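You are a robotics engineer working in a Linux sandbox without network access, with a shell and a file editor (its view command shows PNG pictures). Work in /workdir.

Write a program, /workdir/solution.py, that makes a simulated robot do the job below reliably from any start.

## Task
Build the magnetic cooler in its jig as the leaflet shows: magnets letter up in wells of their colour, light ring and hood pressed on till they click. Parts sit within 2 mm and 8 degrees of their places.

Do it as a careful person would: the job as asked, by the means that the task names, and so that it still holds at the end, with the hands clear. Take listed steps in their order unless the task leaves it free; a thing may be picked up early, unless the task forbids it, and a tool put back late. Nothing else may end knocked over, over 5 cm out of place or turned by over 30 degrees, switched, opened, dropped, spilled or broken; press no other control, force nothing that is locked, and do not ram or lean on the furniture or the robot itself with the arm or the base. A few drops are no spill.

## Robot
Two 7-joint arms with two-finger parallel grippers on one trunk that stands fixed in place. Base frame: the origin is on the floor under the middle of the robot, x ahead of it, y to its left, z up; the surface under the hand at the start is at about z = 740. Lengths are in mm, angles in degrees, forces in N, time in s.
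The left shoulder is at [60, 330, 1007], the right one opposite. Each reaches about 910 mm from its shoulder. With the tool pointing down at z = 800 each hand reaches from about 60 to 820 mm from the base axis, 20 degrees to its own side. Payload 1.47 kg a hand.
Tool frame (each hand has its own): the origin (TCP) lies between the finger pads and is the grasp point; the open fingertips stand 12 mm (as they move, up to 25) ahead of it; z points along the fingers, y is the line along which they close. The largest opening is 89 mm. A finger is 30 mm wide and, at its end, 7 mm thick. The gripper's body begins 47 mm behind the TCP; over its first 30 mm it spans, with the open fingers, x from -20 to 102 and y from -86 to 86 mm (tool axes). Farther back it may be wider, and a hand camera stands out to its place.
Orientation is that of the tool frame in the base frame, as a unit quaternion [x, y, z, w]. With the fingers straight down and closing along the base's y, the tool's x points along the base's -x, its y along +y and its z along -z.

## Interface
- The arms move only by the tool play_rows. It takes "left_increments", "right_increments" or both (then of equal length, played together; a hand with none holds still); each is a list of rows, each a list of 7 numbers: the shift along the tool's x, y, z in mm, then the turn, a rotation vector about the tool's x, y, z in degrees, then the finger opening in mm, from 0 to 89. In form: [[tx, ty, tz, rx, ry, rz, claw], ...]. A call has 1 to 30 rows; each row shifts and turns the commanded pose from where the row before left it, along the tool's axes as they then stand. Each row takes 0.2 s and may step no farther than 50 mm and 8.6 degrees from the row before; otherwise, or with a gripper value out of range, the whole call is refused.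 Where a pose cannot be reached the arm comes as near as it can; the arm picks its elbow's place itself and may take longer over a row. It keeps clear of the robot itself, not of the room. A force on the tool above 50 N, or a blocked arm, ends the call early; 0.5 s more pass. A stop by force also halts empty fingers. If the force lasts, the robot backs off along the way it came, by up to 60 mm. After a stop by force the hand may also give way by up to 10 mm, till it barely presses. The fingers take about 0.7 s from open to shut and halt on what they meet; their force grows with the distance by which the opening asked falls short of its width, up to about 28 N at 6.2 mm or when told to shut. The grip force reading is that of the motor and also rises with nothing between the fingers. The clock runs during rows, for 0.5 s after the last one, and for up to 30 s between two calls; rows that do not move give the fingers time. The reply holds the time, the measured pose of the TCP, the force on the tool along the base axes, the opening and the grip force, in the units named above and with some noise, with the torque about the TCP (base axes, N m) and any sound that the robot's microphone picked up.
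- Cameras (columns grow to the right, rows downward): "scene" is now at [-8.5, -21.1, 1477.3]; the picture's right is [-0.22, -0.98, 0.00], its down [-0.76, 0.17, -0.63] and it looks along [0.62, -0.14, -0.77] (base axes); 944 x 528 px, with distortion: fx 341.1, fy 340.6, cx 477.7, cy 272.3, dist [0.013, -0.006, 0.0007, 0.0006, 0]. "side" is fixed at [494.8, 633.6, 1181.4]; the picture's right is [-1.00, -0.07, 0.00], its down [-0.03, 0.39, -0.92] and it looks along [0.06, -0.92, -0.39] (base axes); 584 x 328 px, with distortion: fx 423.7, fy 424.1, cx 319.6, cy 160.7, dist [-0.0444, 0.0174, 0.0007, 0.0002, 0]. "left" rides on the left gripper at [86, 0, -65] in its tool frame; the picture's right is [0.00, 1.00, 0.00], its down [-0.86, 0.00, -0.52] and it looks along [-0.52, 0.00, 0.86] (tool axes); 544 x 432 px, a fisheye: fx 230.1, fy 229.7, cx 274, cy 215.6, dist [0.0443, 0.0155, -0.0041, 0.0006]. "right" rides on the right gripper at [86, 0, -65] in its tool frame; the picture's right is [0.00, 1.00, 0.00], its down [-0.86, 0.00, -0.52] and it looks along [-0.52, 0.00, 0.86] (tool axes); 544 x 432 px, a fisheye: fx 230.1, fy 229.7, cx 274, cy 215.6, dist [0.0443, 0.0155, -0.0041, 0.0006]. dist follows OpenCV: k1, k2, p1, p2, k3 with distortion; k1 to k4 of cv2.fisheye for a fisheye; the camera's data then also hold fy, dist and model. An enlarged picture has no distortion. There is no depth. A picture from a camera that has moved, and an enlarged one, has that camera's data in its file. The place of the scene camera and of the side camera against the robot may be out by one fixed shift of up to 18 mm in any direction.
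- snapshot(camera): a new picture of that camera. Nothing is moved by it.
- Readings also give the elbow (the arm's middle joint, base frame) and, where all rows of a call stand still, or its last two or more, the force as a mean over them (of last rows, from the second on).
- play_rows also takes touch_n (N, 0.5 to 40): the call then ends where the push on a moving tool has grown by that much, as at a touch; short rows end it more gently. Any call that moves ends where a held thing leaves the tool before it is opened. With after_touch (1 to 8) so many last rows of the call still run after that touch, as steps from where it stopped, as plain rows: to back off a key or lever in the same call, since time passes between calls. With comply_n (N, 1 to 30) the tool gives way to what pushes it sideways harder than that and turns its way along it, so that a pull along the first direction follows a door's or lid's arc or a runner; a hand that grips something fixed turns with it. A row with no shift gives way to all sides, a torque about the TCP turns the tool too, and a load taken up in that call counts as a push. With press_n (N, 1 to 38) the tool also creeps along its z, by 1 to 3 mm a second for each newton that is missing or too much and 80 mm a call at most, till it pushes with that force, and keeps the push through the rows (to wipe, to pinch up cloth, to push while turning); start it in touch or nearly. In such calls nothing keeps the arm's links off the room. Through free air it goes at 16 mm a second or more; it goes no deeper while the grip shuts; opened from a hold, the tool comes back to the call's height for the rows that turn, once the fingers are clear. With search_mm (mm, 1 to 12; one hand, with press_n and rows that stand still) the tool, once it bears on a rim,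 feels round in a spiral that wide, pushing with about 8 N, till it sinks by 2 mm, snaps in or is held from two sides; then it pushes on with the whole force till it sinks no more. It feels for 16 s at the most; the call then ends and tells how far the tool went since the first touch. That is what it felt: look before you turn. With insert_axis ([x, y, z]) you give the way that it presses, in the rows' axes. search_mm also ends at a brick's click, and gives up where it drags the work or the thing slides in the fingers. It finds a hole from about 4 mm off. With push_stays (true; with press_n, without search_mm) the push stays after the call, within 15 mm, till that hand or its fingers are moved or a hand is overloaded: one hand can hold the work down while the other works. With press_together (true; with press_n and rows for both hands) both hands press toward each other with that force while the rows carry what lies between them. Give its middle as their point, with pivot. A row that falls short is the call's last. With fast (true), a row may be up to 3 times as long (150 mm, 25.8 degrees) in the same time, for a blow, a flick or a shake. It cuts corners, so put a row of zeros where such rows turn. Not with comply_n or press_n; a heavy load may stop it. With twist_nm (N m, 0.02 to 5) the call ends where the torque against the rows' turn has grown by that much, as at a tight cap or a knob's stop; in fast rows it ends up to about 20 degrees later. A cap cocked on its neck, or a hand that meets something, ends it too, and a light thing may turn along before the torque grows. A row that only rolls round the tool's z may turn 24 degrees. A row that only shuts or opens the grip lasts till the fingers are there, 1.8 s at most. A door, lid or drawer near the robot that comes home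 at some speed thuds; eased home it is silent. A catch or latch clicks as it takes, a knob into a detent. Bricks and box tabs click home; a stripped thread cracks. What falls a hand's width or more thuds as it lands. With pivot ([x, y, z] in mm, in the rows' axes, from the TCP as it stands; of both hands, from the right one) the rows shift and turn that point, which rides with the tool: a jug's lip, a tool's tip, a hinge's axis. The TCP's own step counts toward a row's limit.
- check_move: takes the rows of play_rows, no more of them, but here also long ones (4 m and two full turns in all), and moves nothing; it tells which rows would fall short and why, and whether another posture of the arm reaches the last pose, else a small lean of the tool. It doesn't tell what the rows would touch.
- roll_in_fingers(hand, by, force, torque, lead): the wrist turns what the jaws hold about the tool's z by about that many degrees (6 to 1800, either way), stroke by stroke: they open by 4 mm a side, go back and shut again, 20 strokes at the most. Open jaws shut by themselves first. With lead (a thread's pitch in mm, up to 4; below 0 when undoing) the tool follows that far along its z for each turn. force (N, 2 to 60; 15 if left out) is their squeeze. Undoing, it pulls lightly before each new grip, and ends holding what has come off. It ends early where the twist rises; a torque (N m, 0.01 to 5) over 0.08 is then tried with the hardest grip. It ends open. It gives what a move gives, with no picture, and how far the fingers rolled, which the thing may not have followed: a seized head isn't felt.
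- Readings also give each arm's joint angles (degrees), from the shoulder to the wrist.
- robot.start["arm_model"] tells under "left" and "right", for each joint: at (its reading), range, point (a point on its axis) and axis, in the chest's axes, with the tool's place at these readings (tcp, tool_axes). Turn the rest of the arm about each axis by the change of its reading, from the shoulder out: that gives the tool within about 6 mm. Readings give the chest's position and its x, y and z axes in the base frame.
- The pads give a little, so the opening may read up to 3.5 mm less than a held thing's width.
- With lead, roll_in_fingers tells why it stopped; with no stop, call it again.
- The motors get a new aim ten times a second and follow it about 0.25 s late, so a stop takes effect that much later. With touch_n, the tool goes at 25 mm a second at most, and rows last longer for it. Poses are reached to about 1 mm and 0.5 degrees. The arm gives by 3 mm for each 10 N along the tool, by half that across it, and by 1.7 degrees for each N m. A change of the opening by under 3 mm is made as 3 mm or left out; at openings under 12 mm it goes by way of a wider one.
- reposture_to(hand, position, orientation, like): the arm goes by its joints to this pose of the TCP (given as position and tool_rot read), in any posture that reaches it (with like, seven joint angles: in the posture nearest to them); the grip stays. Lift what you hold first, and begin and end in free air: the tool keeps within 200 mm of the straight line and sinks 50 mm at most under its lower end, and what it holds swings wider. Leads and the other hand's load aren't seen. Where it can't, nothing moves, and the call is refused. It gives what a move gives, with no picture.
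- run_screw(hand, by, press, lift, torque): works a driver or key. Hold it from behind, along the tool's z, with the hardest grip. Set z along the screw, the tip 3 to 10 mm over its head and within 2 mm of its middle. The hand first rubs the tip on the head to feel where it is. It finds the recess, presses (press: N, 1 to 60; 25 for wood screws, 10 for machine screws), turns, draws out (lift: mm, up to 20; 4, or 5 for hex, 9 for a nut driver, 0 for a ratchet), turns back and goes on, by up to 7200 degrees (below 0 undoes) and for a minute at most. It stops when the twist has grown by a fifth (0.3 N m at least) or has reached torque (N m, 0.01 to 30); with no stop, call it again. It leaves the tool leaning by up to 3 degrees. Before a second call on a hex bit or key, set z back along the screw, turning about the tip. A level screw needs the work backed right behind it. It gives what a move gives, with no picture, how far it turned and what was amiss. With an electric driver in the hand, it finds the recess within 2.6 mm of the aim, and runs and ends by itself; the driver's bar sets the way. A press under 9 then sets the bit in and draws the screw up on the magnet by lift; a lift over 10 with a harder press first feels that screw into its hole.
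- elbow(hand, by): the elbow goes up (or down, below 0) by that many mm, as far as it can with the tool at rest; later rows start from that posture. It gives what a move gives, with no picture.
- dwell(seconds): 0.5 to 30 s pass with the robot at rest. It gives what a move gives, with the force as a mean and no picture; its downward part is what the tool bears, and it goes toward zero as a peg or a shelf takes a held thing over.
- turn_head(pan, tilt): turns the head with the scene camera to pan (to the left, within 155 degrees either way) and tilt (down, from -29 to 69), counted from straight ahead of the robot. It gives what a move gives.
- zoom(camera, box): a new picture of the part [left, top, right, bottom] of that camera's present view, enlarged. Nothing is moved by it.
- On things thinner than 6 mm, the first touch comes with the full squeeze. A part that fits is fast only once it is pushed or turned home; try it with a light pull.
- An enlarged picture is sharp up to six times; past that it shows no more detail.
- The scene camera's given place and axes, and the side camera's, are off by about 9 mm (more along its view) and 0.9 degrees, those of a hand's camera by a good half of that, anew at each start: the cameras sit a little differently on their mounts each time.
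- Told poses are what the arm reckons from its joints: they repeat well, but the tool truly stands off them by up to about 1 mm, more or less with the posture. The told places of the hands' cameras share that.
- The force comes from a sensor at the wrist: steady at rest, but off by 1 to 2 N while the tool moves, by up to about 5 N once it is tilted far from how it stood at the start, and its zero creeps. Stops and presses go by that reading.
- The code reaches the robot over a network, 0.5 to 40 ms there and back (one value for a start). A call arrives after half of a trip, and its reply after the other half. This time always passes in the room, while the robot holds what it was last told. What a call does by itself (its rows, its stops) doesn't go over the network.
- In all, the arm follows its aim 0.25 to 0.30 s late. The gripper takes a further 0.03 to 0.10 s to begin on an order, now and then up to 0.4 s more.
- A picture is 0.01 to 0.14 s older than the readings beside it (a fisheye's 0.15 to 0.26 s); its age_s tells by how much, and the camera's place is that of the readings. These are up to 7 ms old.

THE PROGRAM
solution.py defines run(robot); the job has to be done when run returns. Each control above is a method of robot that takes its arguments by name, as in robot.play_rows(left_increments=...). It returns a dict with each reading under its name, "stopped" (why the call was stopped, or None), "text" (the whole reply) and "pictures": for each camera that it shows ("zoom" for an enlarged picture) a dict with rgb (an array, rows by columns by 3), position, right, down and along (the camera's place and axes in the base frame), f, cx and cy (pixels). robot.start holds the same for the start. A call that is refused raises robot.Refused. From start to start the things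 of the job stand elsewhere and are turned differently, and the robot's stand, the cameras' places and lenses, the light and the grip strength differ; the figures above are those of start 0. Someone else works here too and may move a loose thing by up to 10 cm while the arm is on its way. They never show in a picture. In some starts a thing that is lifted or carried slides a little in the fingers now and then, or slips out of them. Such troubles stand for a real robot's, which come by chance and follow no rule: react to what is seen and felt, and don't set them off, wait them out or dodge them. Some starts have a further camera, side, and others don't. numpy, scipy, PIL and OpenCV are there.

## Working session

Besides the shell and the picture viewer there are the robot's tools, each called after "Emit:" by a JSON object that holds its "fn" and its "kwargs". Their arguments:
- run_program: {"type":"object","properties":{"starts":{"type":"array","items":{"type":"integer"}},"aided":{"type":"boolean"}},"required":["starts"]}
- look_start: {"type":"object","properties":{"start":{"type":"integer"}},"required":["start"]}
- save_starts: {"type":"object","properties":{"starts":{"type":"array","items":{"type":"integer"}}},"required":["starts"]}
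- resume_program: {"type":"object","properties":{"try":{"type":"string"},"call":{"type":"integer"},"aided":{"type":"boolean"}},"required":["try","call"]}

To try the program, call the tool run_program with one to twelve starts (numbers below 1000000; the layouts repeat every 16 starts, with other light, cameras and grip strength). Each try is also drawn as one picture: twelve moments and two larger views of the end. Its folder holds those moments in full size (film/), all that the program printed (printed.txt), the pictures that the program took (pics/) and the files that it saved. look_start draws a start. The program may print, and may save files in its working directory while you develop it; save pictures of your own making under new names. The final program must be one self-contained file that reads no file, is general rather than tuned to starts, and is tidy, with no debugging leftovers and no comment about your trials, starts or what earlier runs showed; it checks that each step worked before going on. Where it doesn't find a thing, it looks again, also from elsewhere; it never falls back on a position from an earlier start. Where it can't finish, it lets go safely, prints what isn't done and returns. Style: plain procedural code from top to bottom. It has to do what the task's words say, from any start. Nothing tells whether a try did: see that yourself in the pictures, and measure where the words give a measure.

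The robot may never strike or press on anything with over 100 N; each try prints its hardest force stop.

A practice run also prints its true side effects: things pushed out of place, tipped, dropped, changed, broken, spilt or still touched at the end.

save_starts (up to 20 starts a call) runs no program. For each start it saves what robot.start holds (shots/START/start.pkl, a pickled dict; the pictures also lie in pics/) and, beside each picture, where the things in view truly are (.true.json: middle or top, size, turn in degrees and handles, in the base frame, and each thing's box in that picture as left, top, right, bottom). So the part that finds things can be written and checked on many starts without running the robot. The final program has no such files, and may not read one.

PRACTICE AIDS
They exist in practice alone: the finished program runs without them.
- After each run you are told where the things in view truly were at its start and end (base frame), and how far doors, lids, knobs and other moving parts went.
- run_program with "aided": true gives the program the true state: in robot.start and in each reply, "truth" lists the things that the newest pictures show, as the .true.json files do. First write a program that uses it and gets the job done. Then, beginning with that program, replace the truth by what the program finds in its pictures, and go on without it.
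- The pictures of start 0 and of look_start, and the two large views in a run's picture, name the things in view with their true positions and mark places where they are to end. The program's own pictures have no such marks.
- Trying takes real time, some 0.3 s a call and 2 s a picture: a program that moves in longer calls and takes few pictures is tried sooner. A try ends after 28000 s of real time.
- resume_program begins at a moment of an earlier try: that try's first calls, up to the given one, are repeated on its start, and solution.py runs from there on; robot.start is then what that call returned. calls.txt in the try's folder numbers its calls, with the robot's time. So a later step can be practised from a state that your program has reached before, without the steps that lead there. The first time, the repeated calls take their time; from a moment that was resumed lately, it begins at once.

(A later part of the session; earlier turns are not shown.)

```bash
cd /workdir && sed -n 1,560p solution.py
```

```text
"""Builds the magnetic cooler in its jig, in the order of the leaflet.

Lengths are in mm, angles in degrees and forces in N. A pose is a 4 x 4 matrix in the base frame.
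Every part is modelled from tubes and boxes. The same model is fitted to the edges in the hand
cameras' pictures and is used to keep the fingers clear.
"""
import contextlib
import functools
import itertools
import time

import cv2
import numpy as np
from scipy.optimize import least_squares
from scipy.spatial.distance import cdist
from scipy.spatial.transform import Rotation


# ---------------------------------------------------------------- poses

X, Y, Z = np.eye(3)


def shift(x=0.0, y=0.0, z=0.0):
    pose = np.eye(4)
    pose[:3, 3] = x, y, z
    return pose


def turn(vector):
    pose = np.eye(4)
    pose[:3, :3] = cv2.Rodrigues(np.radians(np.array(vector, float)))[0]
    return pose


def put_at(pose, point):
    pose = pose.copy()
    pose[:3, 3] = point
    return pose


def inverse(pose):
    back = np.eye(4)
    back[:3, :3] = pose[:3, :3].T
    back[:3, 3] = -pose[:3, 3] @ pose[:3, :3]
    return back


def to_world(pose, points):
    return points @ pose[:3, :3].T + pose[:3, 3]


def to_local(pose, points):
    return (points - pose[:3, 3]) @ pose[:3, :3]


def nudged(pose, change):
    """The pose shifted by change[:3] and turned about its own origin by change[3:], in base axes."""
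    return put_at(turn(change[3:6]) @ pose, pose[:3, 3] + change[:3])


def difference(pose, origin):
    """The change that nudges origin onto pose."""
    vector = Rotation.from_matrix(pose[:3, :3] @ origin[:3, :3].T).as_rotvec(degrees=True)
    return np.r_[pose[:3, 3] - origin[:3, 3], vector]


def length(vectors):
    return np.linalg.norm(vectors, axis=-1)


def unit(vectors):
    return vectors / np.maximum(length(vectors), 1e-9)[..., None]


def angle_between(a, b):
    return np.degrees(np.arccos(np.clip(unit(a) @ unit(b), -1, 1)))


def bearing(vector):
    return np.degrees(np.arctan2(vector[1], vector[0]))


def heading(angle):
    return np.array([np.cos(np.radians(angle)), np.sin(np.radians(angle)), 0])


def wrapped(angle, period=360):
    return (angle + period / 2) % period - period / 2


def swing(a, b):
    """The shortest turn, as a rotation vector, that takes direction a to direction b."""
    axis = np.cross(a, b)
    return unit(axis if length(axis) > 1e-9 else np.cross(a, [0.6, 0.8, 0])) * angle_between(a, b)


def tilt_of(pose):
    return angle_between(pose[:3, 2], Z)


# ---------------------------------------------------------------- solids

def tube(inner, outer, low, high, middle=(0, 0), seen=True):
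    return dict(round=True, inner=inner, half=np.array([outer, outer, (high - low) / 2]), seen=seen,
                pose=shift(middle[0], middle[1], (low + high) / 2))


def box(xs, ys, zs, yaw=0, seen=True):
    low, high = np.array([xs, ys, zs], float).T
    return dict(round=False, half=(high - low) / 2, seen=seen, pose=turn(yaw * Z) @ shift(*(low + high) / 2))


def square(half, low, high):
    return box((-half, half), (-half, half), (low, high))


def fence(inner, outer, half_length, low, high):
    return [box((inner, outer), (-half_length, half_length), (low, high), yaw) for yaw in (0, 90, 180, 270)]


def moved(solids, pose):
    return [dict(solid, pose=pose @ solid["pose"]) for solid in solids]


def gap(solids, points):
    """Distance of each point from the nearest solid, below zero inside."""
    least = np.full(points.shape[:-1], np.inf)
    for solid in solids:
        local = to_local(solid["pose"], points)
        beyond = np.abs(local) - solid["half"]
        if solid["round"]:
            radius = length(local[..., :2])
            beyond[..., 0] = radius - solid["half"][0]
            beyond[..., 1] = solid["inner"] - radius if solid["inner"] else -1e6
        least = np.minimum(least, length(np.maximum(beyond, 0)) + np.minimum(beyond.max(-1), 0))
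    return least


def hidden(solids, points, eye):
    """Whether a solid stands between each point and the eye."""
    rays = unit(eye - points) + 1e-9
    reach = length(eye - points)
    blocked = np.zeros(len(points), bool)
    for solid in solids:
        start, way = to_local(solid["pose"], points), rays @ solid["pose"][:3, :3]
        half = solid["half"] - 0.03
        middle, spread = -start / way, half / np.abs(way)
        if solid["round"]:
            flat = way[:, 0] ** 2 + way[:, 1] ** 2
            nearest = -(start[:, 0] * way[:, 0] + start[:, 1] * way[:, 1]) / flat
            miss = start[:, 0] ** 2 + start[:, 1] ** 2 - flat * nearest ** 2
            middle[:, :2] = nearest[:, None]
            spread[:, :2] = np.sqrt(np.maximum(half[0] ** 2 - miss, 0) / flat)[:, None]
        enter = np.maximum((middle - spread).max(1), 0)
        leave = np.minimum((middle + spread).min(1), reach)
        hit = enter < leave
        if solid["round"] and solid["inner"]:
            widest = miss + flat * np.maximum((enter - nearest) ** 2, (leave - nearest) ** 2)
            hit &= widest > (solid["inner"] + 0.03) ** 2
        blocked |= hit
    return blocked


def box_edges(solid, solids, spacing):
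    """Points along those edges of a box that are edges of the whole body too, with their directions."""
    half, rows = solid["half"], []
    for (a, b, c), u, v in itertools.product(((X, Y, Z), (Y, Z, X), (Z, X, Y)), (-1, 1), (-1, 1)):
        count = int(2 * half @ c / spacing + 0.3)
        rows += [(half * (u * a + v * b + ((2 * i + 1) / count - 1) * c), a, b, c) for i in range(count)]
    points, a, b, c = (np.array(rows) @ solid["pose"][:3, :3].T).transpose(1, 0, 2)
    points = points + solid["pose"][:3, 3]
    filled = sum(gap(solids, points + 0.05 * (u * a + v * b)) < 0 for u in (-1, 1) for v in (-1, 1))
    return np.hstack([points, c])[filled % 2 == 1]


def circle_edge(radius, level, middle, spacing):
    angles = np.linspace(0, 360, max(12, int(2 * np.pi * radius / spacing)), endpoint=False)
    return np.array([[*(middle + radius * heading(angle) + level * Z), *heading(angle + 90)] for angle in angles])


def square_edge(half, level, spacing):
    steps = np.linspace(-half, half, int(2 * half / spacing) + 2)[1:-1]
    return np.array([[*(half * heading(angle) + step * heading(angle + 90) + level * Z), *heading(angle + 90)]
                     for angle in range(0, 360, 90) for step in steps])


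def body(solids, height, spacing, circles=(), squares=(), **facts):
    """A model made of solids, with further edges as circles (radius, level[, middle]) and squares (half width, level).

    Its origin lies at half its height.
    """
    edges = [box_edges(solid, solids, spacing) for solid in solids if solid["seen"] and not solid["round"]]
    edges += [circle_edge(radius, level, sum(middle), spacing) for radius, level, *middle in circles]
    edges = np.concatenate(edges + [square_edge(half, level, spacing) for half, level in squares])
    return dict(solids=moved(solids, shift(z=-height / 2)), points=edges[:, :3] - height / 2 * Z, tangents=edges[:, 3:],
                height=height, spacing=spacing, **facts)


def outline(model, pose, eye, others=()):
    """The edges and contours of a model that show from the eye, in the model's own frame."""
    near = to_local(pose, eye)
    points, tangents = [model["points"]], [model["tangents"]]
    for solid in model["solids"]:
        radius, _, half = solid["half"]
        away = near - solid["pose"][:3, 3]
        if solid["round"] and solid["seen"] and half > 2 and length(away[:2]) > radius + 0.2 * abs(away[2]):
            levels = np.arange(1 - half, half - 0.5, model["spacing"])[:, None] * Z
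            for side in (-1, 1):
                angle = bearing(away) + side * np.degrees(np.arccos(radius / length(away[:2])))
                points.append(solid["pose"][:3, 3] + radius * heading(angle) + levels)
                tangents.append(np.tile(Z, (len(levels), 1)))
    points, tangents = np.concatenate(points), np.concatenate(tangents)
    shown = ~hidden(model["solids"], points, near) & (np.abs((unit(near - points) * tangents).sum(1)) < 0.97)
    shown[shown] = ~hidden(others, to_world(pose, points[shown]), eye)
    return points[shown], tangents[shown]



# ---------------------------------------------------------------- the parts

TABLE_LEVEL = 740.0
PALLET_THICKNESS = 12.0
JIG_HEIGHT = 12.0
POST_HEIGHT = 8.0
WELLS = np.array([19 * heading(angle) for angle in range(0, 360, 60)])

# From the middle of the pallet's top, x away from the robot.
PALLET = body([box((-160, 160), (-310, 310), (-PALLET_THICKNESS, -0.2), seen=False),
               box((-158.2, 158.2), (-308.2, 308.2), (-1, -0.1)), box((-156, 156), (-306, 306), (-1, 0))], 0, 8.0)
BENCH = [*PALLET["solids"], box((-900, 900), (-900, 900), (-99, -PALLET_THICKNESS))]
NEXT_WORK_PLACE = box((-220, 500), (368, 900), (-PALLET_THICKNESS, 125))
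SHELL_PLACE = shift(40, 0, JIG_HEIGHT) @ turn(-90 * Z)
# The low rings and the post on the pallet, on which nothing is to be put down.
MAGNET_SEATS = [box((-100, -10), (130, 260), (0, 1)), tube(0, 6, 0, POST_HEIGHT, (70, 130))]

# The shell in its jig, from the shell's floor.
SHELL = body(
    [tube(0, 50, -JIG_HEIGHT, 0, seen=False), *fence(9.3, 10.8, 4, 0, 4),
     *[tube(6.3, 7.6, 0, 3.5, well) for well in WELLS], *[tube(6.8, 7.6, 3.5, 4, well) for well in WELLS]], 0, 1.5,
    circles=[(29.95, 0),
             *[(*circle, well) for well in WELLS for circle in ((7.62, 4), (6.3, 3.5), (7.62, 0), (6.3, 0))]],
    step=1.0)

# The parts, in the leaflet's order. Each is told by its solids and edges, and by these facts.
# To find it:
#   step     the step of the search in pictures
#   shows    the share of its outline that a good picture shows
#   shaded   whether it shows broad shading, which is not to be taken for edges
#   hue      its colour; see tinge()
#   tinted   the least share of it that shows this colour
#   white    whether it is plain white instead
#   looks    the turn after which it looks the same, 0 for any turn
#   marks    where only marks tell its top from its foot, how far they reach from the middle
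# To hold it:
#   width    between the fingers
#   band     the middle of what the fingers bear on, above its foot
#   holds    the ways to hold it for fitting: its offset along the tool's x, and the fingertips' level above its foot
# To fit it:
#   seat     the level of its foot above the shell's floor
#   rim      how much higher it stands if it misses its seat
#   caught   the height below which its seat has it
#   drops    how far it has yet to go when the fingers meet its neighbours
#   feels    how far to feel round for its seat
#   keyed    the turn after which it fits again
#   pressed  the fingertips' opening and level as they press it till it clicks
MAGNET = body(
    [tube(0, 6, 0.7, 9.65), tube(0, 5.3, 0, 10, seen=False)], 10, 0.7,
    circles=[(5.65, 10), (6, 9.65), (6, 0.7), (5.3, 0)],
    step=1.0, shows=0.8, shaded=True, tinted=0.5, looks=0, marks=3.4,
    width=12, band=5, holds=[(0, 4.9), (12.5, 4.9), (-12.5, 4.9)],
    seat=0, rim=4, caught=2, feels=[0.8])
PARTS = {
    "red magnet": dict(MAGNET, hue=0, count=3),
    "blue magnet": dict(MAGNET, hue=120, count=3),
    "copper block": body(
        [square(9, 0.3, 10), *[dict(wall, seen=False) for wall in fence(8.05, 9, 9, 9.9, 11.5)]], 11.5, 1.0,
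        squares=[(9, 9.8), (9, 11.5), (8.05, 11.5), (7.75, 10)],
        step=1.2, shows=0.66, hue=312, tinted=0.25, looks=90, marks=7.9, width=18, band=5.75, holds=[(0, 7.6)],
        seat=0, rim=4, caught=3.05, drops=2.4, feels=[1.0, 1.6]),
    "cooling tile": body(
        [square(7.5, 0.35, 3.9)], 4, 0.8,
        step=1.0, shows=0.85, white=True, looks=90, width=15, band=2, holds=[(0, 0.6)],
        seat=10, rim=1.5, caught=1.15, drops=0.9, feels=[0.8]),
    "light ring": body(
        [tube(26.85, 30, 1, 8), tube(27.7, 30, 0, 1), tube(25.9, 28.1, 8, 11.2), tube(25.9, 27.25, 11.2, 12)], 12, 2.5,
        circles=[(25.9, 12), (27.25, 12), (28.1, 11.2), (28.1, 8), (30.05, 8), (30.05, 0), (26.85, 1), (25.9, 8)],
        step=1.6, shows=0.63, looks=0, width=60, band=4, holds=[(0, 2.2)],
        seat=-0.5, rim=4.5, caught=2.9, feels=[1.5], pressed=(56, 8)),
    "heat sink": body(
        [tube(0, 22, 2.5, 4.4), tube(0, 7, 4.4, 13.2, seen=False), tube(0, 2, 13.2, 20), *fence(7.8, 11, 11, 0, 2.5),
         *[box((7, 22), (-0.5, 0.5), (4.4, 12.5), yaw) for yaw in range(0, 360, 15)]], 21, 3.0,
        circles=[(22.05, 2.65), (21.9, 4.4), (6.75, 13.45), (2.02, 20), (1, 21)],
        step=1.6, shows=0.68, looks=15, width=44, band=7.5, holds=[(0, 3.0)],
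        seat=11.5, rim=2.5, caught=0.8, feels=[0.9, 1.5], keyed=90),
    "ring fan": body(
        [tube(20.6, 22, 0, 8), tube(2.25, 9, 0, 8, seen=False), tube(9, 20.6, 1, 7, seen=False)], 8, 1.5,
        circles=[(22, 8), (22, 0), (20.6, 8), (9, 8), (2.25, 8)],
        step=1.6, shows=0.9, hue=283, tinted=0.25, looks=0, width=44, band=4, holds=[(0, 1.5)],
        seat=25, rim=7.5, caught=3, feels=[1.2, 2.2]),
    "grille hood": body(
        [tube(26.4, 30, 0, 28), tube(0, 6.8, 26, 28), *[tube(r, r + 1.95, 26, 28) for r in (10.5, 15.5, 20.5)],
         *[box((6.8, 26.4), (-1, 1), (26, 28), yaw) for yaw in range(0, 360, 60)]], 28, 3.0,
        circles=[(30, 0)] + [(r, 28) for r in (6.8, 10.5, 12.45, 15.5, 17.45, 20.5, 22.45, 26.4, 30)],
        step=1.6, shows=0.76, looks=60, width=60, band=14, holds=[(0, 9.0)],
        seat=8.7, rim=4, caught=2.7, feels=[1.5], pressed=(18, 28)),
}

# ---------------------------------------------------------------- the hands

HANDS = ("left", "right")
DOWN = turn(180 * Y)
WIDE = 88
SQUEEZE = 7
GIVE = 0.3  # mm by which the arm gives way for each newton along the tool
cell = {}  # what is known of the robot and its work place; see wake_up()


class Trouble(Exception):
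    """A step that didn't work."""


def other(hand):
    return HANDS[hand == "left"]


def tip_reach(opening):
    """How far the fingertips stand ahead of the TCP; the fingers swing on links of 55 mm."""
    return np.sqrt(55 ** 2 - (opening / 2 - 9) ** 2) - 29.9


def finger_solids(opening):
    tip, inner = tip_reach(opening), opening / 2
    return [box(xs, (inner + ys[0], inner + ys[1]), (tip - zs[1], tip - zs[0]), yaw)
            for yaw in (0, 180)
            for xs, ys, zs in (((-15, 15), (0, 7), (0, 43)), ((-8, 8), (7, 13), (8, 43)),
                               ((-15, 15), (3, 22), (43, 75)), ((-8, 8), (22, 42), (52, 75)))]


@functools.cache
def hand_points(opening, margin=0.0):
    """Points all over the fingers, with a margin at their sides, and round the gripper's body, camera and wrist."""
    def grid(xs, ys, zs):
        return np.array(list(itertools.product(xs, ys, zs)), float)

    tip, inner = tip_reach(opening), opening / 2
    side, back = 15 + margin, inner + 7 + margin
    finger = np.concatenate([
        grid(np.linspace(-side, side, 11), np.linspace(inner, back, 3), tip - np.array([0, 3, 6, 10])),
        grid(np.linspace(-side, side, 5), (inner, back), tip - np.arange(14, 44, 4)),
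        grid((-8, 0, 8), [back + 6], tip - np.arange(8, 44, 5)),
        grid((-15, 0, 15), (inner + 3, inner + 22), (tip - 43, tip - 55)),
        grid((-8, 8), [inner + 40], [tip - 54])])
    bulk = np.concatenate([
        grid((-20, 0, 20), np.linspace(-1, 1, 7) * max(inner + 44, 62), (-42, -75)),
        grid((-39, 0, 39), (-52, 0, 52), (-75, -100, -130)),
        grid((50, 78, 104), (-18, 18), (-55, -80, -105)),
        grid((-50, 0, 50), (-50, 0, 50), (-160, -200, -250, -300))])
    return np.concatenate([finger, finger * [1, -1, 1], bulk])


def measured(hand):
    pose = shift(*cell["reply"][hand + "_position"] + cell["bias"][hand])
    pose[:3, :3] = Rotation.from_quat(cell["reply"][hand + "_tool_rot"]).as_matrix()
    return pose


def opening_of(hand):
    return cell["reply"][hand + "_opening"]


def is_holding(hand):
    return opening_of(hand) > cell["claw"][hand] + 2.2


def force_on(hand):
    return np.array(cell["reply"][hand + "_force"])


def attitude(hand, pose):
    """The tool's spin and lean. At a spin of 0 or 360 its camera faces the shoulder and the wrist is at its end."""
    lean = swing(-Z, pose[:3, 2])
    yaw = bearing(-(turn(-lean) @ pose)[:3, 0])
    return (yaw - bearing(pose[:3, 3] - cell["shoulder"][hand])) % 360, lean


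def tool_pose(hand, point, spin, lean=(0, 0, 0)):
    yaw = spin + bearing(point - cell["shoulder"][hand])
    return put_at(turn(lean) @ turn(yaw * Z) @ DOWN, point)


def spare_reach(hand, pose):
    """How much farther the arm could stretch at this pose."""
    wrist = to_local(pose, cell["shoulder"][hand]) + 247 * Z
    return 648 - np.hypot(length(wrist[:2]) - 76, wrist[2])


def between(hand, start, goal, step, turn_step):
    """Poses on the straight way to the goal; the spin goes the way round that the wrist allows."""
    (spin, lean), (last_spin, last_lean) = attitude(hand, start), attitude(hand, goal)
    change = difference(goal, start)
    sweep = last_spin - spin if length(change[3:]) > 5 or length(change[:3]) > 60 else wrapped(last_spin - spin)
    round_shoulder = bearing(goal[:3, 3] - cell["shoulder"][hand]) - bearing(start[:3, 3] - cell["shoulder"][hand])
    turning = 1.15 * abs(sweep + round_shoulder) + 0.5 * abs(round_shoulder) + length(last_lean - lean)
    count = int(max(length(change[:3]) / step, turning / turn_step)) + 1
    return [tool_pose(hand, start[:3, 3] + share * change[:3], spin + share * sweep, lean + share * (last_lean - lean))
            for share in np.arange(1, count + 1) / count]


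def way_through(hand, start, goals, step, turn_step):
    poses = [start]
    for goal in goals:
        poses += between(hand, poses[-1], goal, step, turn_step)
    return poses


def rows_through(hand, goals, step, turn_step):
    poses = way_through(hand, cell["aim"][hand], goals, step, turn_step)
    rows = [[*difference(inverse(a) @ b, np.eye(4)).tolist(), float(cell["claw"][hand])]
            for a, b in zip(poses, poses[1:])]
    return rows, poses


def can_follow(hand, goals):
    rows, _ = rows_through(hand, goals, 200, 45)
    try:
        return "would fall short" not in cell["robot"].check_move(**{hand + "_increments": rows})["text"]
    except cell["robot"].Refused:
        return False


def play(hand, rows, **options):
    cell["reply"] = cell["robot"].play_rows(**{hand + "_increments": rows}, **options)
    cell["clicks"] += any(sound in cell["reply"]["text"].partition("heard")[2] for sound in ("snap", "click"))
    return cell["reply"]["stopped"]


def still_rows(hand, count):
    return [[0, 0, 0, 0, 0, 0, float(cell["claw"][hand])]] * count


def go(hand, *goals, step=45.0, claw=None, touch=None):
    """Moves through the goals. With a touch force it tells whether it met something on its way."""
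    if claw is not None:
        cell["claw"][hand] = claw
    rows, poses = rows_through(hand, goals, step, 8.3)
    rows, poses = rows + still_rows(hand, 1), poses + poses[-1:]
    for first in range(0, len(rows), 30):
        stopped = play(hand, rows[first:first + 30], **(dict(touch_n=touch) if touch else {}))
        aim, here = poses[min(first + 30, len(rows))], measured(hand)
        if touch and stopped and "as much as was asked" in stopped:
            way = unit(aim[:3, 3] - poses[first][:3, 3])
            nearest = min(poses, key=lambda pose: length(difference(here, pose)))
            cell["aim"][hand] = shift(*way * (way @ difference(here, nearest)[:3])) @ nearest
            return True
        error = difference(here, aim)
        if stopped or length(error[:3]) > 6 or length(error[3:]) > 3:
            cell["aim"][hand] = here
            raise Trouble(f"the {hand} arm didn't get to its goal ({stopped or 'it fell short'})")
        # The aim is never told, so in free air it is kept in step with what the arm reports.
        cell["aim"][hand] = nudged(aim, (0 if touch else 0.15 if length(error[:3]) < 1.5 else 0.8) * error)
    return False


def steady(hand, goal):
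    """Works off the arm's small errors at a goal, by its readings."""
    for tolerance in (0.3, 0.4, 0.45, 0.5, 0.6, 0.6):
        error, push = difference(goal, measured(hand))[:3], force_on(hand)
        if length(error * [1, 1, 0.5]) < tolerance or go(hand, shift(*0.7 * error) @ cell["aim"][hand], touch=3):
            break
        if length(force_on(hand) - push) > 1.5:
            break


def creep(hand, change):
    """A small, slow move in touch with something; the arm's springiness takes up what can't give way."""
    goal = nudged(cell["aim"][hand], np.r_[change, 0, 0, 0])
    rows, poses = rows_through(hand, [goal], max(0.7, length(change) / 15), 1.5)
    stopped = play(hand, rows + still_rows(hand, 1))
    cell["aim"][hand] = measured(hand) if stopped else poses[-1]
    if stopped and (cell["held"] or "left the tool" not in stopped):
        raise Trouble(f"the {hand} arm was stopped ({stopped})")


def bear_down(hand, force, level, unloaded):
    """Pushes down in steps, giving way sideways, to the force or the level, or till a click or a lost hold."""
    start, clicks, held = measured(hand), cell["clicks"], is_holding(hand)
    for _ in range(30):
        push = force_on(hand) - unloaded
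        down = min((force - push[2]) * GIVE, measured(hand)[2, 3] - level, 2)
        settled = abs(down) < 0.4 and length(push[:2]) < 2 + force / 5
        if settled or cell["clicks"] > clicks or (held and not is_holding(hand)):
            break
        # Under a hard push the arm bends sideways, and would skid off.
        aside = push[:2] * GIVE / 2 + 0.8 * (force > 10) * difference(start, measured(hand))[:2]
        creep(hand, [*aside, -down])


def set_fingers(hand, claw):
    cell["claw"][hand] = claw
    play(hand, still_rows(hand, 2))


def reposture(hand, pose):
    """Takes the empty hand to a pose high in the air, with the elbow up."""
    side = 1 if hand == "left" else -1
    like = [-side * bearing(pose[:3, 3] - cell["shoulder"][hand]), 0, 0, 115, 0, 70,
            side * (attitude(hand, pose)[0] - 180)]
    cell["reply"] = cell["robot"].reposture_to(hand=hand, position=pose[:3, 3].tolist(), like=[float(a) for a in like],
                                               orientation=Rotation.from_matrix(pose[:3, :3]).as_quat().tolist())
    cell["aim"][hand] = measured(hand)


def rest_pose(hand):
    side = 1 if hand == "left" else -1
    return tool_pose(hand, cell["shoulder"][hand] + [400, side * 130, 10], 180 - side * 90)


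# ---------------------------------------------------------------- pictures

def camera_pose(data):
    pose = shift(*data["position"])
    pose[:3, :3] = Rotation.from_matrix(np.array([data["right"], data["down"], data["along"]]).T).as_matrix()
    return pose


PICTURE_AGE = 0.25  # s; a picture is older than the readings, and must not show the robot still moving
NOMINAL_MOUNT = camera_pose(dict(position=(86, 0, -65), right=Y,
                                 down=(-0.8557, 0, -0.5174), along=(-0.5174, 0, 0.8557)))


def edges_in(rgb):
    """An image with its colour gradients and their noise."""
    smooth = cv2.GaussianBlur(rgb, (0, 0), 1.1)
    slopes = [cv2.Sobel(smooth, cv2.CV_32F, 1 - axis, axis, scale=1 / 8) for axis in (0, 1)]
    grain = np.median(np.hypot(length(slopes[0]), length(slopes[1]))[::3, ::3])
    return dict(rgb=rgb, slopes=slopes, grain=max(grain, 0.3))


def picture_of(data, hand=None):
    """A picture with its camera's pose and what stands in front of the lens."""
    picture = edges_in(np.asarray(data["rgb"], np.float32))
    picture.update(f=data["f"], middle=np.array([data["cx"], data["cy"]]), pose=camera_pose(data), fingers=[])
    if hand:
        tcp = to_world(picture["pose"], cell["tcp"][hand]) + cell["bias"][hand]
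        tool = put_at(picture["pose"] @ inverse(NOMINAL_MOUNT), tcp)
        solids = finger_solids(opening_of(hand)) + [box((-20, 22), (-70, 70), (-80, -44))]
        picture.update(tool=tool, pose=tool @ cell["mount"][hand], fingers=moved(solids, tool))
    return picture


def project(picture, points):
    local = to_local(picture["pose"], points)
    return picture["f"] * local[..., :2] / np.maximum(local[..., 2:], 1) + picture["middle"]


def sample(image, pixels):
    pixels = np.clip(pixels, -9999, 9999).astype(np.float32)
    return cv2.remap(image, pixels[..., 0], pixels[..., 1], cv2.INTER_LINEAR)
```

```bash
cd /workdir && sed -n 561,1130p solution.py
```

```text
def in_frame(picture, pixels, border=3):
    return ((pixels > border) & (pixels < np.array(picture["rgb"].shape[1::-1]) - 1 - border)).all(-1)


def photograph(hand, point, radius):
    """An enlarged picture, from a hand's camera, of a ball of that radius round the point."""
    lens = cell["lens"][hand]
    local = to_local(measured(hand) @ cell["mount"][hand], point)
    half = max(radius * length(local) / local[2] ** 2, 0.2)
    sides = local[:2] / local[2] + half * np.array([[-1, 0], [0, -1], [1, 0], [0, 1]])
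    angles = np.arctan(length(sides))
    bent = angles * np.polyval([*lens["dist"][::-1], 1], angles ** 2)
    pixels = lens["f"] * unit(sides) * bent[:, None] + [lens["cx"], lens["cy"]]
    size = np.array(np.shape(lens["rgb"])[1::-1])
    low = np.clip(np.floor([pixels[0, 0], pixels[1, 1]]), 0, size - 40)
    high = np.clip(np.ceil([pixels[2, 0], pixels[3, 1]]), low + 40, size)
    time.sleep(PICTURE_AGE)
    reply = cell["robot"].zoom(camera=hand, box=[int(value) for value in (*low, *high)])
    return picture_of(reply["pictures"]["zoom"], hand)


# ---------------------------------------------------------------- fitting models to pictures

# How far a pose may be in doubt: in every way, as it stands upright, or as it does so at a known level.
FREE = (5, 5, 5, 20, 20, 20)
UPRIGHT = (5, 5, 5, 0.001, 0.001, 20)
LEVEL = (20, 20, 0.001, 0.001, 0.001, 5)


def traced(picture, model, pose, others):
    """The model's visible edge points, and the edges' normals in the picture."""
    points, tangents = outline(model, pose, picture["pose"][:3, 3], [*others, *picture["fingers"]])
    pixels = project(picture, to_world(pose, points))
    along = unit(project(picture, to_world(pose, points + 0.1 * tangents)) - pixels)
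    inside = in_frame(picture, pixels)
    return points[inside], along[inside, ::-1] * [1, -1]


def edges_across(picture, pixels, normals, reach):
    """Offsets and weights of the edges that cross each normal within so many pixels."""
    steps = np.arange(-np.ceil(reach), np.ceil(reach) + 1)
    lines = pixels[:, None] + steps[:, None] * normals[:, None]
    along = normals[:, ::-1] * [-1, 1]
    dx, dy = (sum(sample(slope, lines + k * along[:, None]) for k in (-2.5, 0, 2.5)) / 3 for slope in picture["slopes"])
    across, askew = (length(dx * way[:, None, :1] + dy * way[:, None, 1:]) for way in (normals, along))
    before, peak, after = across[:, :-2], across[:, 1:-1], across[:, 2:]
    found = (peak > before) & (peak >= after) & (peak > 2.5 * askew[:, 1:-1])
    offsets = steps[1:-1] + found * 0.5 * (after - before) / np.maximum(2 * peak - before - after, 1e-6)
    peak = found * peak
    clearness = np.clip(peak / picture["grain"] / 2.5 - 0.5, 0, 1)
    return offsets, clearness * np.sqrt(peak / (peak.max(1, keepdims=True) + 1e-6))


def settle(scene, doubts, widths):
    """Finds the numbers with which scene(numbers) lies on the pictures' edges.

    The scene is a list of (picture, model, pose, other solids). Each number is expected within its doubt of zero.
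    Edges attract over each of the widths in turn. Returns the numbers and the share of the outline that was seen.
    """
    numbers, doubts = np.zeros(len(doubts)), np.array(doubts, float)
    for width in widths:
        views = scene(numbers)
        varied = [scene(numbers + 0.01 * row) for row in np.eye(len(numbers))]
        terms = []
        for index, (picture, model, pose, others) in enumerate(views):
            points, normals = traced(picture, model, pose, others)
            if len(points) < 5:
                continue
            pixels = project(picture, to_world(pose, points))
            moves = [project(view[index][0], to_world(view[index][2], points)) - pixels for view in varied]
            spread = max(width * picture["f"] / to_local(picture["pose"], pose[:3, 3])[2], 0.8)
            terms.append(((np.array(moves) * normals).sum(-1).T / 0.01, spread,
                          *edges_across(picture, pixels, normals, 3.5 * spread + 2)))
        if not terms:
            return numbers, 0.0
        change = np.zeros(len(numbers))
        for _ in range(8):
            matrix, pull, seen = np.diag(1 / doubts ** 2), -numbers / doubts ** 2, []
            for slope, spread, offsets, weights in terms:
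                near = weights * np.exp(-0.5 * ((offsets - (slope @ change)[:, None]) / spread) ** 2)
                total = near.sum(1) + 1e-9
                # Neighbouring edge points share their errors, so several count as one.
                trust = total / (total + 0.15) / spread ** 2 / 2
                matrix += (slope.T * trust) @ slope
                pull += (slope.T * trust) @ ((near * offsets).sum(1) / total)
                seen.append(near.max(1))
            change = np.linalg.solve(matrix, pull)
        numbers = numbers + change
    return numbers, np.concatenate(seen).mean()


def refine(model, pictures, pose, doubts, others=(), blur=0.6, axes=np.eye(3)):
    """The pose nearby that fits the pictures best, and the share of the outline that was seen."""
    def posed(numbers):
        return nudged(pose, np.r_[axes @ numbers[:3], axes @ numbers[3:6]])

    def scene(numbers):
        # The told poses are a little off, and differently so for each picture.
        slack = numbers[6:].reshape(-1, 3)
        slack = slack - slack.mean(0)
        return [(picture, model, shift(*off) @ posed(numbers), others) for picture, off in zip(pictures, slack)]

    change, seen = settle(scene, [*doubts] + [0.15] * 3 * len(pictures), narrowing(blur))
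    return posed(change), seen


def narrowing(blur):
    return np.geomspace(blur, 0.12, int(np.log(blur / 0.12) / 0.36) + 1)


def edge_field(picture, blur, shaded=False):
    """Edge strength, levelled, as a complex number that points at twice the angle of the edge's normal."""
    def soft(field, width):
        real, imaginary = (cv2.GaussianBlur(half, (0, 0), width) for half in (field.real, field.imag))
        return (real + 1j * imaginary).astype(np.complex64)

    slope = picture["slopes"][0] + 1j * picture["slopes"][1]
    energy = (np.abs(slope) ** 2).sum(-1)
    edges = soft((slope ** 2).sum(-1) / (cv2.dilate(energy, np.ones((5, 5))) + (3 * picture["grain"]) ** 2), blur)
    return edges - soft(edges, 2.8 * blur) if shaded else edges


def promising(model, pictures, guesses, shifts, others, count):
    """Tries every guess with every shift, and tells the poses whose outlines run along the most edges."""
    fields = [edge_field(picture, 0.45 * model["step"] * picture["f"] / to_local(picture["pose"], guesses[0][:3, 3])[2],
                         "shaded" in model) for picture in pictures]
    ranked, most_points = [], 100 if len(guesses) * len(shifts) > 500 else 400
    for pose in guesses:
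        scores = np.zeros(len(shifts))
        for picture, field in zip(pictures, fields):
            points, normals = traced(picture, model, shift(z=shifts[:, 2].max()) @ pose, others)
            some = np.linspace(0, len(points) - 1, min(len(points), most_points)).astype(int)
            points, ways = to_world(pose, points[some]), ((normals[some] @ [1, -1j]) ** 2).astype(np.complex64)
            for first in range(0, len(shifts), 250):
                pixels = np.rint(project(picture, points + shifts[first:first + 250, None])).astype(int)
                found = field[pixels[..., 1].clip(0, field.shape[0] - 1), pixels[..., 0].clip(0, field.shape[1] - 1)]
                scores[first:first + 250] += (found @ ways).real / (len(some) + 10)
        for _ in range(count if len(guesses) < count else 1):
            best = scores.argmax()
            ranked.append((scores[best], shift(*shifts[best]) @ pose))
            scores[length(shifts - shifts[best]) < 1.6 * model["step"]] = -1
    return [pose for _, pose in sorted(ranked, key=lambda entry: -entry[0])[:count]]


def best_fit(model, pictures, guesses, shifts, doubts, others=(), tries=4):
    """The best of the promising poses once they are refined. Poses inside other things count for less."""
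    fits = [refine(model, pictures, pose, doubts, others, 0.6 * model["step"])
            for pose in promising(model, pictures, guesses, shifts, others, tries)]
    sunk = [max(-gap(others, to_world(pose, model["points"])).min() - 2, 0) for pose, _ in fits]
    return max(((pose, seen - 0.08 * depth) for (pose, seen), depth in zip(fits, sunk)), key=lambda fit: fit[1])


def lattice(reach, step, levels=(0,)):
    ticks = np.arange(-round(reach / step), round(reach / step) + 1) * step
    return np.array([p for p in itertools.product(ticks, ticks, levels) if np.hypot(p[0], p[1]) <= reach + step / 2])


# ---------------------------------------------------------------- moving about

def parts_named(name):
    return [part for part in cell["parts"] if part["name"] == name]


def middle_of_jig():
    return (cell["pallet"] @ SHELL_PLACE)[:3, 3]


def off_centre(points):
    """How far points lie from the axis of the assembly."""
    return length((points - cell["shell"][:3, 3])[..., :2])


def assembly():
    return [dict(model=SHELL, pose=cell["shell"])] + [part for part in cell["parts"] if part["fitted"]]


def surroundings(but=None):
    solids = moved(BENCH, cell["pallet"]) + moved(SHELL["solids"], cell["shell"])
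    for part in cell["parts"]:
        if part is not but:
            solids += moved(part["model"]["solids"], part["pose"])
    return solids


def obstacles(hand, but=None):
    resting_hand = moved([tube(0, 120, -30, 400)], shift(*rest_pose(other(hand))[:3, 3]))
    return surroundings(but) + moved([NEXT_WORK_PLACE, cell["leaflet"]], cell["pallet"]) + resting_hand


def room(pose, points, solids):
    """The least gap between the posed points and the solids; more than 10 mm is not told apart."""
    points = to_world(pose, points)
    middles = np.array([solid["pose"][:3, 3] for solid in solids])
    sizes = length(np.array([solid["half"] for solid in solids]))
    near = cdist(middles, points).min(1) < sizes + 10
    return gap(list(itertools.compress(solids, near)), points).min()


def lowest(pose, points):
    return to_world(pose, points)[:, 2].min()


def highest(part):
    return to_world(part["pose"], part["model"]["points"])[:, 2].max()


def top_of_assembly():
    return max(highest(piece) for piece in assembly())


def within_reach(hand, pose, spare=10):
    return 20 < attitude(hand, pose)[0] < 340 and spare_reach(hand, pose) > spare


def bring_out(hand):
    """One hand works at a time, while the other one rests. With no hand named, both rest."""
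    last = cell["working"]
    if last and last != hand:
        travel(last, rest_pose(last))
    cell["working"] = hand


def travel(hand, goal, claw=None):
    """Goes to a pose in the air: straight if that is clear, or else up, across and down, as low as may be."""
    bring_out(hand)
    claw = cell["claw"][hand] if claw is None else claw
    start, load = cell["aim"][hand], cell["held"]
    points = hand_points(round(max(claw, opening_of(hand))))
    if load:
        points = np.concatenate([points, to_world(load["grip"], load["model"]["points"])])
    else:
        points = np.concatenate([points, hand_points(round(min(claw, opening_of(hand))))])
    solids = obstacles(hand, load)
    middle = to_world(cell["pallet"], -60 * X)
    for inward, height in itertools.product((0, 70, 150), (-99, 36, 50, 65, 150)):
        ends = [shift(z=max(middle[2] + height - lowest(pose, points), 0)) @ pose for pose in (start, goal)]
        across = [shift(*inward * heading(bearing(middle - pose[:3, 3]))) @ pose for pose in ends if inward] + ends[1:]
        poses = way_through(hand, ends[0], across, 12, 12)
        low = length(difference(goal, start)[:2]) > 20 and min(lowest(pose, points) for pose in poses) < middle[2] + 30
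        if not low and all(spare_reach(hand, pose) > 0 and room(pose, points, solids) > 3 for pose in poses):
            break
    else:
        raise Trouble(f"the {hand} hand has no clear way")
    if ends[0][2, 3] > start[2, 3] + 1:
        go(hand, ends[0], step=15)
    go(hand, *across, step=30 if load else 45, claw=claw)
    if ends[1][2, 3] > goal[2, 3] + 0.1 and go(hand, goal, step=5, touch=6):
        raise Trouble(f"the {hand} hand met something on its way down")


def view_pose(hand, point, spin, back, height):
    """A clear pose, with about that spin, that has the point so far toward the camera and so far ahead of the TCP."""
    solids = obstacles(hand)
    sideways = heading(bearing(point - cell["shoulder"][hand]) - 90)
    options = sorted(itertools.product(range(-300, 301, 20), (0, 10, 20, 30), (0, 20, 40)),
                     key=lambda option: abs(option[0]) + 3 * option[1] + 2 * option[2])
    for more_spin, lean, more_height in options:
        pose = tool_pose(hand, point, spin + more_spin, lean * sideways) @ shift(-back, 0, -height - more_height)
        if 0 < spin + more_spin < 360 and within_reach(hand, pose) and room(pose, hand_points(WIDE), solids) > 9:
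            return pose
    raise Trouble(f"the {hand} hand has no room to look")


def look_at(hand, point, radius, spin, back, height):
    travel(hand, view_pose(hand, point, spin, back, height), WIDE)
    return photograph(hand, point, radius)


# ---------------------------------------------------------------- finding things

def top_view(pictures, frame, xs, ys):
    """The pictures laid onto the xy plane of a frame, and the place of each pixel in that frame."""
    places = np.stack(np.broadcast_arrays(xs[:, None], ys, 0.0), -1)
    view = np.zeros(places.shape, np.float32)
    nearest = np.full(places.shape[:2], np.inf)
    for picture in pictures:
        pixels = project(picture, to_world(frame, places))
        size = np.array(picture["rgb"].shape[1::-1]) - 1
        outward = np.abs(pixels / size - 0.5).max(-1)
        view[outward < nearest] = sample(picture["rgb"], pixels.clip(0, size))[outward < nearest]
        nearest = np.minimum(nearest, outward)
    return view, places


def tinge(rgb, hue):
    """How strong a hue is in each pixel. Red lies at 0, blue at 120, green at 210 and yellow at 280."""
    level = np.log(rgb + 10)
    red, blue = level[..., 0] - level[..., 1], level[..., 2] - level[..., 1]
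    cos, sin = heading(hue)[:2].tolist()
    return red * cos + blue * sin - np.abs(blue * cos - red * sin)


def disc(diameter):
    return cv2.getStructuringElement(cv2.MORPH_ELLIPSE, (int(diameter) | 1,) * 2)


def opened(image, diameter):
    """The image without what is bright and narrower than the diameter."""
    return cv2.morphologyEx(image, cv2.MORPH_OPEN, disc(diameter))


def wide_views():
    """Pictures of the whole work place, one after another: from the head, and then from each hand held high."""
    lens = cell["lens"]["scene"]
    middle, size = np.array([lens["cx"], lens["cy"]]), np.array(np.shape(lens["rgb"])[1::-1])
    corners = np.clip(middle + lens["f"] * np.array([[-0.9, -0.6], [0.9, 0.5]]), 0, size).astype(int)
    for pan in (0, -25, 25):
        cell["robot"].turn_head(pan=pan, tilt=50)
        time.sleep(PICTURE_AGE)
        yield picture_of(cell["robot"].zoom(camera="scene", box=corners.ravel().tolist())["pictures"]["zoom"])
    for hand, side in (("right", -1), ("left", 1)):
        reposture(hand, put_at(DOWN, cell["shoulder"][hand] + [370, -side * 230, 80]))
        picture = photograph(hand, np.r_[measured(hand)[:2, 3] + [170, 0], TABLE_LEVEL], 620)
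        reposture(hand, rest_pose(hand))
        yield picture


def find_pallet():
    """Finds the green pallet, and tells the picture that shows it."""
    for picture in wide_views():
        guesses = []
        for yaw in range(-44, 45, 4):
            frame = shift(z=TABLE_LEVEL + PALLET_THICKNESS) @ turn(yaw * Z)
            view, places = top_view([picture], frame, np.arange(0, 1100, 5), np.arange(-900, 900, 5))
            green = np.log(view + 10) @ [-1, 2, -1]
            contrast = cv2.blur(green, (125, 65)) - cv2.blur(green, (135, 75))
            guesses.append((contrast.max(), frame @ shift(*places.reshape(-1, 3)[contrast.argmax()])))
        contrast, pose = max(guesses, key=lambda guess: guess[0])
        if contrast > 0.035:
            cell["pallet"], _ = refine(PALLET, [picture], pose, LEVEL, blur=8)
            return picture
    raise Trouble("the pallet can't be found")


def find_leaflet(picture):
    """The room that the leaflet takes, in the pallet's frame: it leans back from a line behind the pallet."""
    frame = cell["pallet"] @ shift(z=-PALLET_THICKNESS)
    view, places = top_view([picture], frame, np.arange(176, 420, 2), np.arange(-400, 400, 2))
    light = view.min(-1).astype(np.uint8)
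    white = opened(cv2.threshold(light, 0, 1, cv2.THRESH_OTSU)[1], 5) > 0
    feet = places[white.argmax(0), np.arange(white.shape[1])][white.any(0)]
    lines = []
    for yaw in range(-25, 26):
        local = to_local(turn(yaw * Z), feet)
        lines += [(local[np.abs(local[:, 0] - depth) < 3], yaw) for depth in local[::10, 0]]
    line, yaw = max(lines, key=lambda entry: len(entry[0]), default=([], 0))
    if len(line) < 60:  # not seen, so the hands keep out of all that lies behind the pallet
        line, yaw = np.array([[190, 0, 0]]), 0
    # It may go on behind something else at either end, up to its whole width.
    first, last = np.percentile(line[:, 1], [3, 97])
    sheet = box((0, 200), (min(first - 15, last - 420), max(last + 15, first + 420)), (0, 330))
    return moved([sheet], turn(yaw * Z) @ shift(line[:, 0].mean() - 8, 0, -PALLET_THICKNESS) @ turn(33 * Y))[0]


def roundness(field, inner, outer):
    """How far the edges between two radii run round each pixel, on the worse half of the way round."""
    offsets = np.add.outer(1j * np.arange(-outer, outer + 1), np.arange(-outer, outer + 1))
    ring, scores = (np.abs(offsets) >= inner) & (np.abs(offsets) <= outer), []
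    for sector in range(8):
        band = ring & (np.angle(offsets, deg=True) % 360 // 45 == sector)
        kernel = band * np.exp(2j * np.angle(offsets)) / band.sum()
        scores.append(cv2.filter2D(field.real, -1, kernel.real) + cv2.filter2D(field.imag, -1, kernel.imag))
    return np.sort(scores, 0)[:4].mean(0)


def likeness(view):
    """How much each square millimetre of a top view, of twice that fineness, looks like the middle of each part."""
    def soft(image, blur):
        return cv2.GaussianBlur(image, (0, 0), blur)

    def blob(image, least, most):
        image = opened(cv2.morphologyEx(image, cv2.MORPH_CLOSE, disc(5)), least)
        return soft(image - opened(image, most), least / 3)

    colour = {name: tinge(soft(view, 2)[::2, ::2], model["hue"]).clip(0, 0.5)
              for name, model in PARTS.items() if "hue" in model}
    # Where copper glares it looks yellow or white.
    warm = np.maximum(colour["copper block"], colour["ring fan"])
    field = edge_field(edges_in(np.log(view + 10) * 100), 0.5)
    rim, grille, fins = (roundness(*band)[::2, ::2] for band in ((field, 48, 64), (field, 22, 46), (-field, 14, 34)))
    # Seen aslant, the fins are no more than a dark patch full of edges.
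    level = np.log(soft(view.max(-1), 6) + 10)
    busy = soft(np.clip(np.median(level) - level, 0, 0.3) * opened(soft(np.abs(field), 4), 21), 14)[::2, ::2]
    white = blob(opened(np.log(soft(view, 0.8).min(-1) + 10), 19)[::2, ::2], 11, 25)
    return {"ring fan": blob(colour["ring fan"], 24, 61),
            "grille hood": grille,
            "light ring": rim,
            "heat sink": fins + 2 * busy,
            "red magnet": blob(colour["red magnet"], 7, 25),
            "blue magnet": blob(colour["blue magnet"], 7, 25),
            "copper block": blob(warm, 13, 35) + white * (0.1 + 2 * soft(warm, 8)),
            "cooling tile": white}


def overview(wander):
    """Pictures of each half of the pallet, taken from high above by the hand on that side."""
    views = {}
    for hand, side in sorted(zip(HANDS, (1, -1)), key=lambda pair: pair[0] != cell["working"]):
        point = to_world(cell["pallet"], [0, side * 215, 0] + cell["dice"].uniform(-wander, wander, 3) * (X + Y))
        travel(hand, view_pose(hand, point, (side * 90 - bearing(point - cell["shoulder"][hand])) % 360, 0, 275), WIDE)
        views[hand] = [photograph(hand, to_world(cell["pallet"], np.array([x, side * y, 0])), 76)
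                       for x in (-140, 0, 140) for y in (45, 175, 320)]
    return views


def survey(views):
    """Notes where the loose parts are."""
    for picture in views["left"] + views["right"]:
        del picture["slopes"]
    frame, halves = cell["pallet"] @ shift(z=8), []
    for hand, side in zip(HANDS, (1, -1)):
        view, places = top_view(views[hand], frame, np.arange(-230, 230, 0.5), side * 170 + np.arange(-230, 230, 0.5))
        places = places[::2, ::2]
        weight = (side * places[..., 1] > -12) * np.clip(2 - gap(PALLET["solids"], places) / 30, 0.3, 1)
        weight *= gap([NEXT_WORK_PLACE, cell["leaflet"]], places - PALLET_THICKNESS * Z) > 8
        places = to_world(frame, places)
        halves.append((likeness(view), weight, places, views[hand][0]["pose"][:3, 3]))
    cell["parts"] = [part for part in cell["parts"] if part["fitted"]]
    taken = []
    for name in halves[0][0]:
        model = PARTS[name]
        for _ in range(model.get("count", 1) - len(parts_named(name))):
            peaks = []
            for scores, weight, places, eye in halves:
                score = scores[name] * weight * (1 - 0.7 * (off_centre(places) < 45 + model["width"] / 2))
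                for point, width in taken + [(part["pose"][:3, 3], model["width"]) for part in parts_named(name)]:
                    score *= 1 - 0.9 * (length((places - point)[..., :2]) < (width + model["width"]) / 2 + 5)
                for point in cell["misses"][name]:
                    score *= 1 - 0.5 * (length((places - point)[..., :2]) < model["width"] / 2 + 12)
                peaks.append((score.max(), places.reshape(-1, 3)[score.argmax()], eye))
            _, point, eye = max(peaks, key=lambda peak: peak[0])
            taken.append((point, model["width"]))
            beside = gap(PALLET["solids"], to_local(frame, point)) > 2
            foot = cell["pallet"][2, 3] - beside * PALLET_THICKNESS + (off_centre(point) < 50) * JIG_HEIGHT
            point = eye + (point - eye) * (eye[2] - foot - model["height"]) / (eye[2] - point[2])
            cell["parts"].append(dict(name=name, model=model, pose=shift(*point - model["height"] / 2 * Z),
                                      fitted=False, presses=0))


# ---------------------------------------------------------------- close looks

def solve_mount(hand, sightings, level_doubt):
    """Sets the camera's mount and the shell's pose so that all sightings of the shell agree."""
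    shell = cell["shell"]

    def misfit(numbers):
        mount = NOMINAL_MOUNT @ nudged(np.eye(4), numbers)
        errors = [difference(tool @ mount @ seen, nudged(shell, numbers[6:])) / 0.3 for tool, seen in sightings]
        return np.r_[np.ravel(errors), numbers / [5, 5, 8, 0.5, 0.5, 0.5, 30, 30, level_doubt, 0.05, 0.05, 10]]

    result = least_squares(misfit, np.zeros(12), loss="soft_l1", f_scale=2)
    cell["mount"][hand] = NOMINAL_MOUNT @ nudged(np.eye(4), result.x)
    cell["shell"] = nudged(shell, result.x[6:])


def feel_jig(hand):
    """The level of the jig's top, felt with the fingertips."""
    middle = cell["shell"][:3, 3]
    away = bearing(middle - cell["shoulder"][hand])
    points = hand_points(14)
    poses = [tool_pose(hand, middle - 47 * heading(away), attitude(hand, rest_pose(hand))[0], lean * heading(away - 90))
             for lean in range(0, 40, 2)]
    pose = next((pose for pose in poses if within_reach(hand, shift(z=60) @ pose)), None)
    if pose is None:
        raise Trouble(f"the {hand} hand doesn't reach the jig")
    pose = shift(*pose[:3, 3] - to_world(pose, tip_reach(14) * Z)) @ pose
    travel(hand, shift(z=24) @ pose, 14)
    for depth, step in ((20, 2.0), (5, 0.5)):
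        if not go(hand, shift(z=-depth) @ pose, step=step, touch=2.5):
            raise Trouble("the jig isn't where it was seen")
        level, pose = lowest(measured(hand), points), cell["aim"][hand]
        go(hand, shift(z=2.5) @ pose)
    return level


def read_wells(picture, shell):
    """Notes how much more red than blue each well looks."""
    rims = np.array([circle_edge(7.1, 4, well, 1.0)[:, :3] for well in WELLS])
    colours = sample(picture["rgb"], project(picture, to_world(shell, rims)))
    red, blue = (tinge(colours, PARTS[name]["hue"]) for name in ("red magnet", "blue magnet"))
    cell["redness"] += np.median(red - blue, 1)


def calibrate(hand):
    """Finds how the hand's camera sits, from views round the shell and a touch on the jig. Tells the shell's place."""
    sightings = []
    for spin, back, height in ((320, 80, 120), (320, 0, 70), (230, 0, 65), (140, 0, 65), (140, 70, 80), (230, 70, 110)):
        shell = cell["shell"]
        spin = spin if hand == "right" else 360 - spin
        picture = look_at(hand, shell[:3, 3], 36 if sightings else 55, spin, back, height)
        shifts = lattice(10, 1, (-4, 0, 4)) if len(sightings) > 2 else lattice(24, 1, range(-16, 17, 4))
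        pose, seen = best_fit(SHELL, [picture], [shell], shifts, (5, 5, 5, 1, 1, 5), tries=3)
        if seen > 0.35:
            sightings.append((picture["tool"], inverse(picture["pose"]) @ pose))
            solve_mount(hand, sightings, 1)
            read_wells(picture, pose)
    if len(sightings) < 4:
        raise Trouble("the shell isn't where it was seen")
    cell["shell"] = put_at(cell["shell"], [*cell["shell"][:2, 3], feel_jig(hand)])
    solve_mount(hand, sightings, 0.03)
    cell["pallet"] = put_at(cell["pallet"], cell["shell"][:3, 3]) @ shift(*-SHELL_PLACE[:3, 3])
    return cell["shell"][:3, 3]


def sight_assembly(pictures):
    """Notes where the assembly stands, as it has play in the jig. Tells how much too high the pictures put it."""
    pieces = [(piece["model"], inverse(cell["shell"]) @ piece["pose"]) for piece in assembly()]
    whole = dict(SHELL, solids=[solid for model, pose in pieces for solid in moved(model["solids"], pose)],
                 points=np.concatenate([to_world(pose, model["points"]) for model, pose in pieces]),
                 tangents=np.concatenate([model["tangents"] @ pose[:3, :3].T for model, pose in pieces]))
    loose = [solid for part in cell["parts"] if not part["fitted"] and part is not cell["held"]
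             for solid in moved(part["model"]["solids"], part["pose"])]
    centred = put_at(cell["shell"], middle_of_jig())
    fits = [refine(whole, pictures, pose, (1.5, 1.5, 0.5, 0.001, 0.001, 2), loose, 0.4)
            for pose in promising(whole, pictures, [centred], lattice(2.5, 0.5, (-0.8, 0, 0.8)), loose, 3)]
    pose, seen = max(fits, key=lambda fit: fit[1])
    change = difference(pose, centred)
    if seen < 0.28 or length(change[:2]) > 2.8 or abs(change[2]) > 2:
        return 0.0
    cell["shell"] = shift(z=-change[2]) @ pose
    for piece, (_, place) in zip(assembly(), pieces):
        piece["pose"] = cell["shell"] @ place
    return change[2]


def resting_poses(model, point, tilts):
    """The ways in which a part may rest at the pallet's level with those tilts."""
    poses, looks = [], model["looks"]
    for tilt in tilts:
        ways = np.linspace(0, 360, max(1, round(36 * np.sin(np.radians(tilt)))), endpoint=False)
        spins = [0]
        if looks and (tilt % 180 == 0 or looks < 90):
            spins = np.linspace(0, looks, max(3, looks // 10), endpoint=False)
        elif looks:
            spins = (-10, 0, 10)
        for way, spin in itertools.product(ways, spins):
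            pose = turn(way * Z) @ turn(tilt * X) @ turn(spin * Z)
            poses.append(put_at(pose, [*point[:2], cell["pallet"][2, 3] - lowest(pose, model["points"])]))
    return poses


def facing(pose, picture):
    """The angle under which a picture shows a part's top."""
    return angle_between(pose[:3, 2], picture["pose"][:3, 3] - pose[:3, 3])


def top_is_marked(model, pose, picture, others):
    """Whether the face taken for the top shows a letter or the walls of a pocket; None if it is hidden."""
    frame, ticks = pose @ shift(z=model["height"] / 2), np.arange(-model["marks"], model["marks"], 0.2)
    view, places = top_view([picture], frame, ticks, ticks)
    points = to_world(frame, places[::4, ::4].reshape(-1, 3))
    covered = hidden([*others, *picture["fingers"]], points, picture["pose"][:3, 3]).mean()
    if facing(pose, picture) > 66 or covered > 0.03:
        return None
    # Rows and columns are averaged to quiet the grain; the second difference passes over smooth glare.
    profiles = np.array([np.log(view + 10).mean(axis) for axis in (0, 1)])
    sharpest = length(profiles[:, 8:] - 2 * profiles[:, 4:-4] + profiles[:, :-8]).max()
    return sharpest > 0.2


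def right_way_up(hand, part, pose, pictures):
    """A magnet and the block have the same outline either way up; the marks on their top tell."""
    model, others = part["model"], surroundings(part)
    both = [pose, pose @ turn(180 * X)]
    for side in [*both, None]:
        for picture, guess in itertools.product(pictures[::-1], (0, 1)):
            marked = top_is_marked(model, both[guess], picture, others)
            if marked is not None:
                return both[guess if marked else 1 - guess]
```

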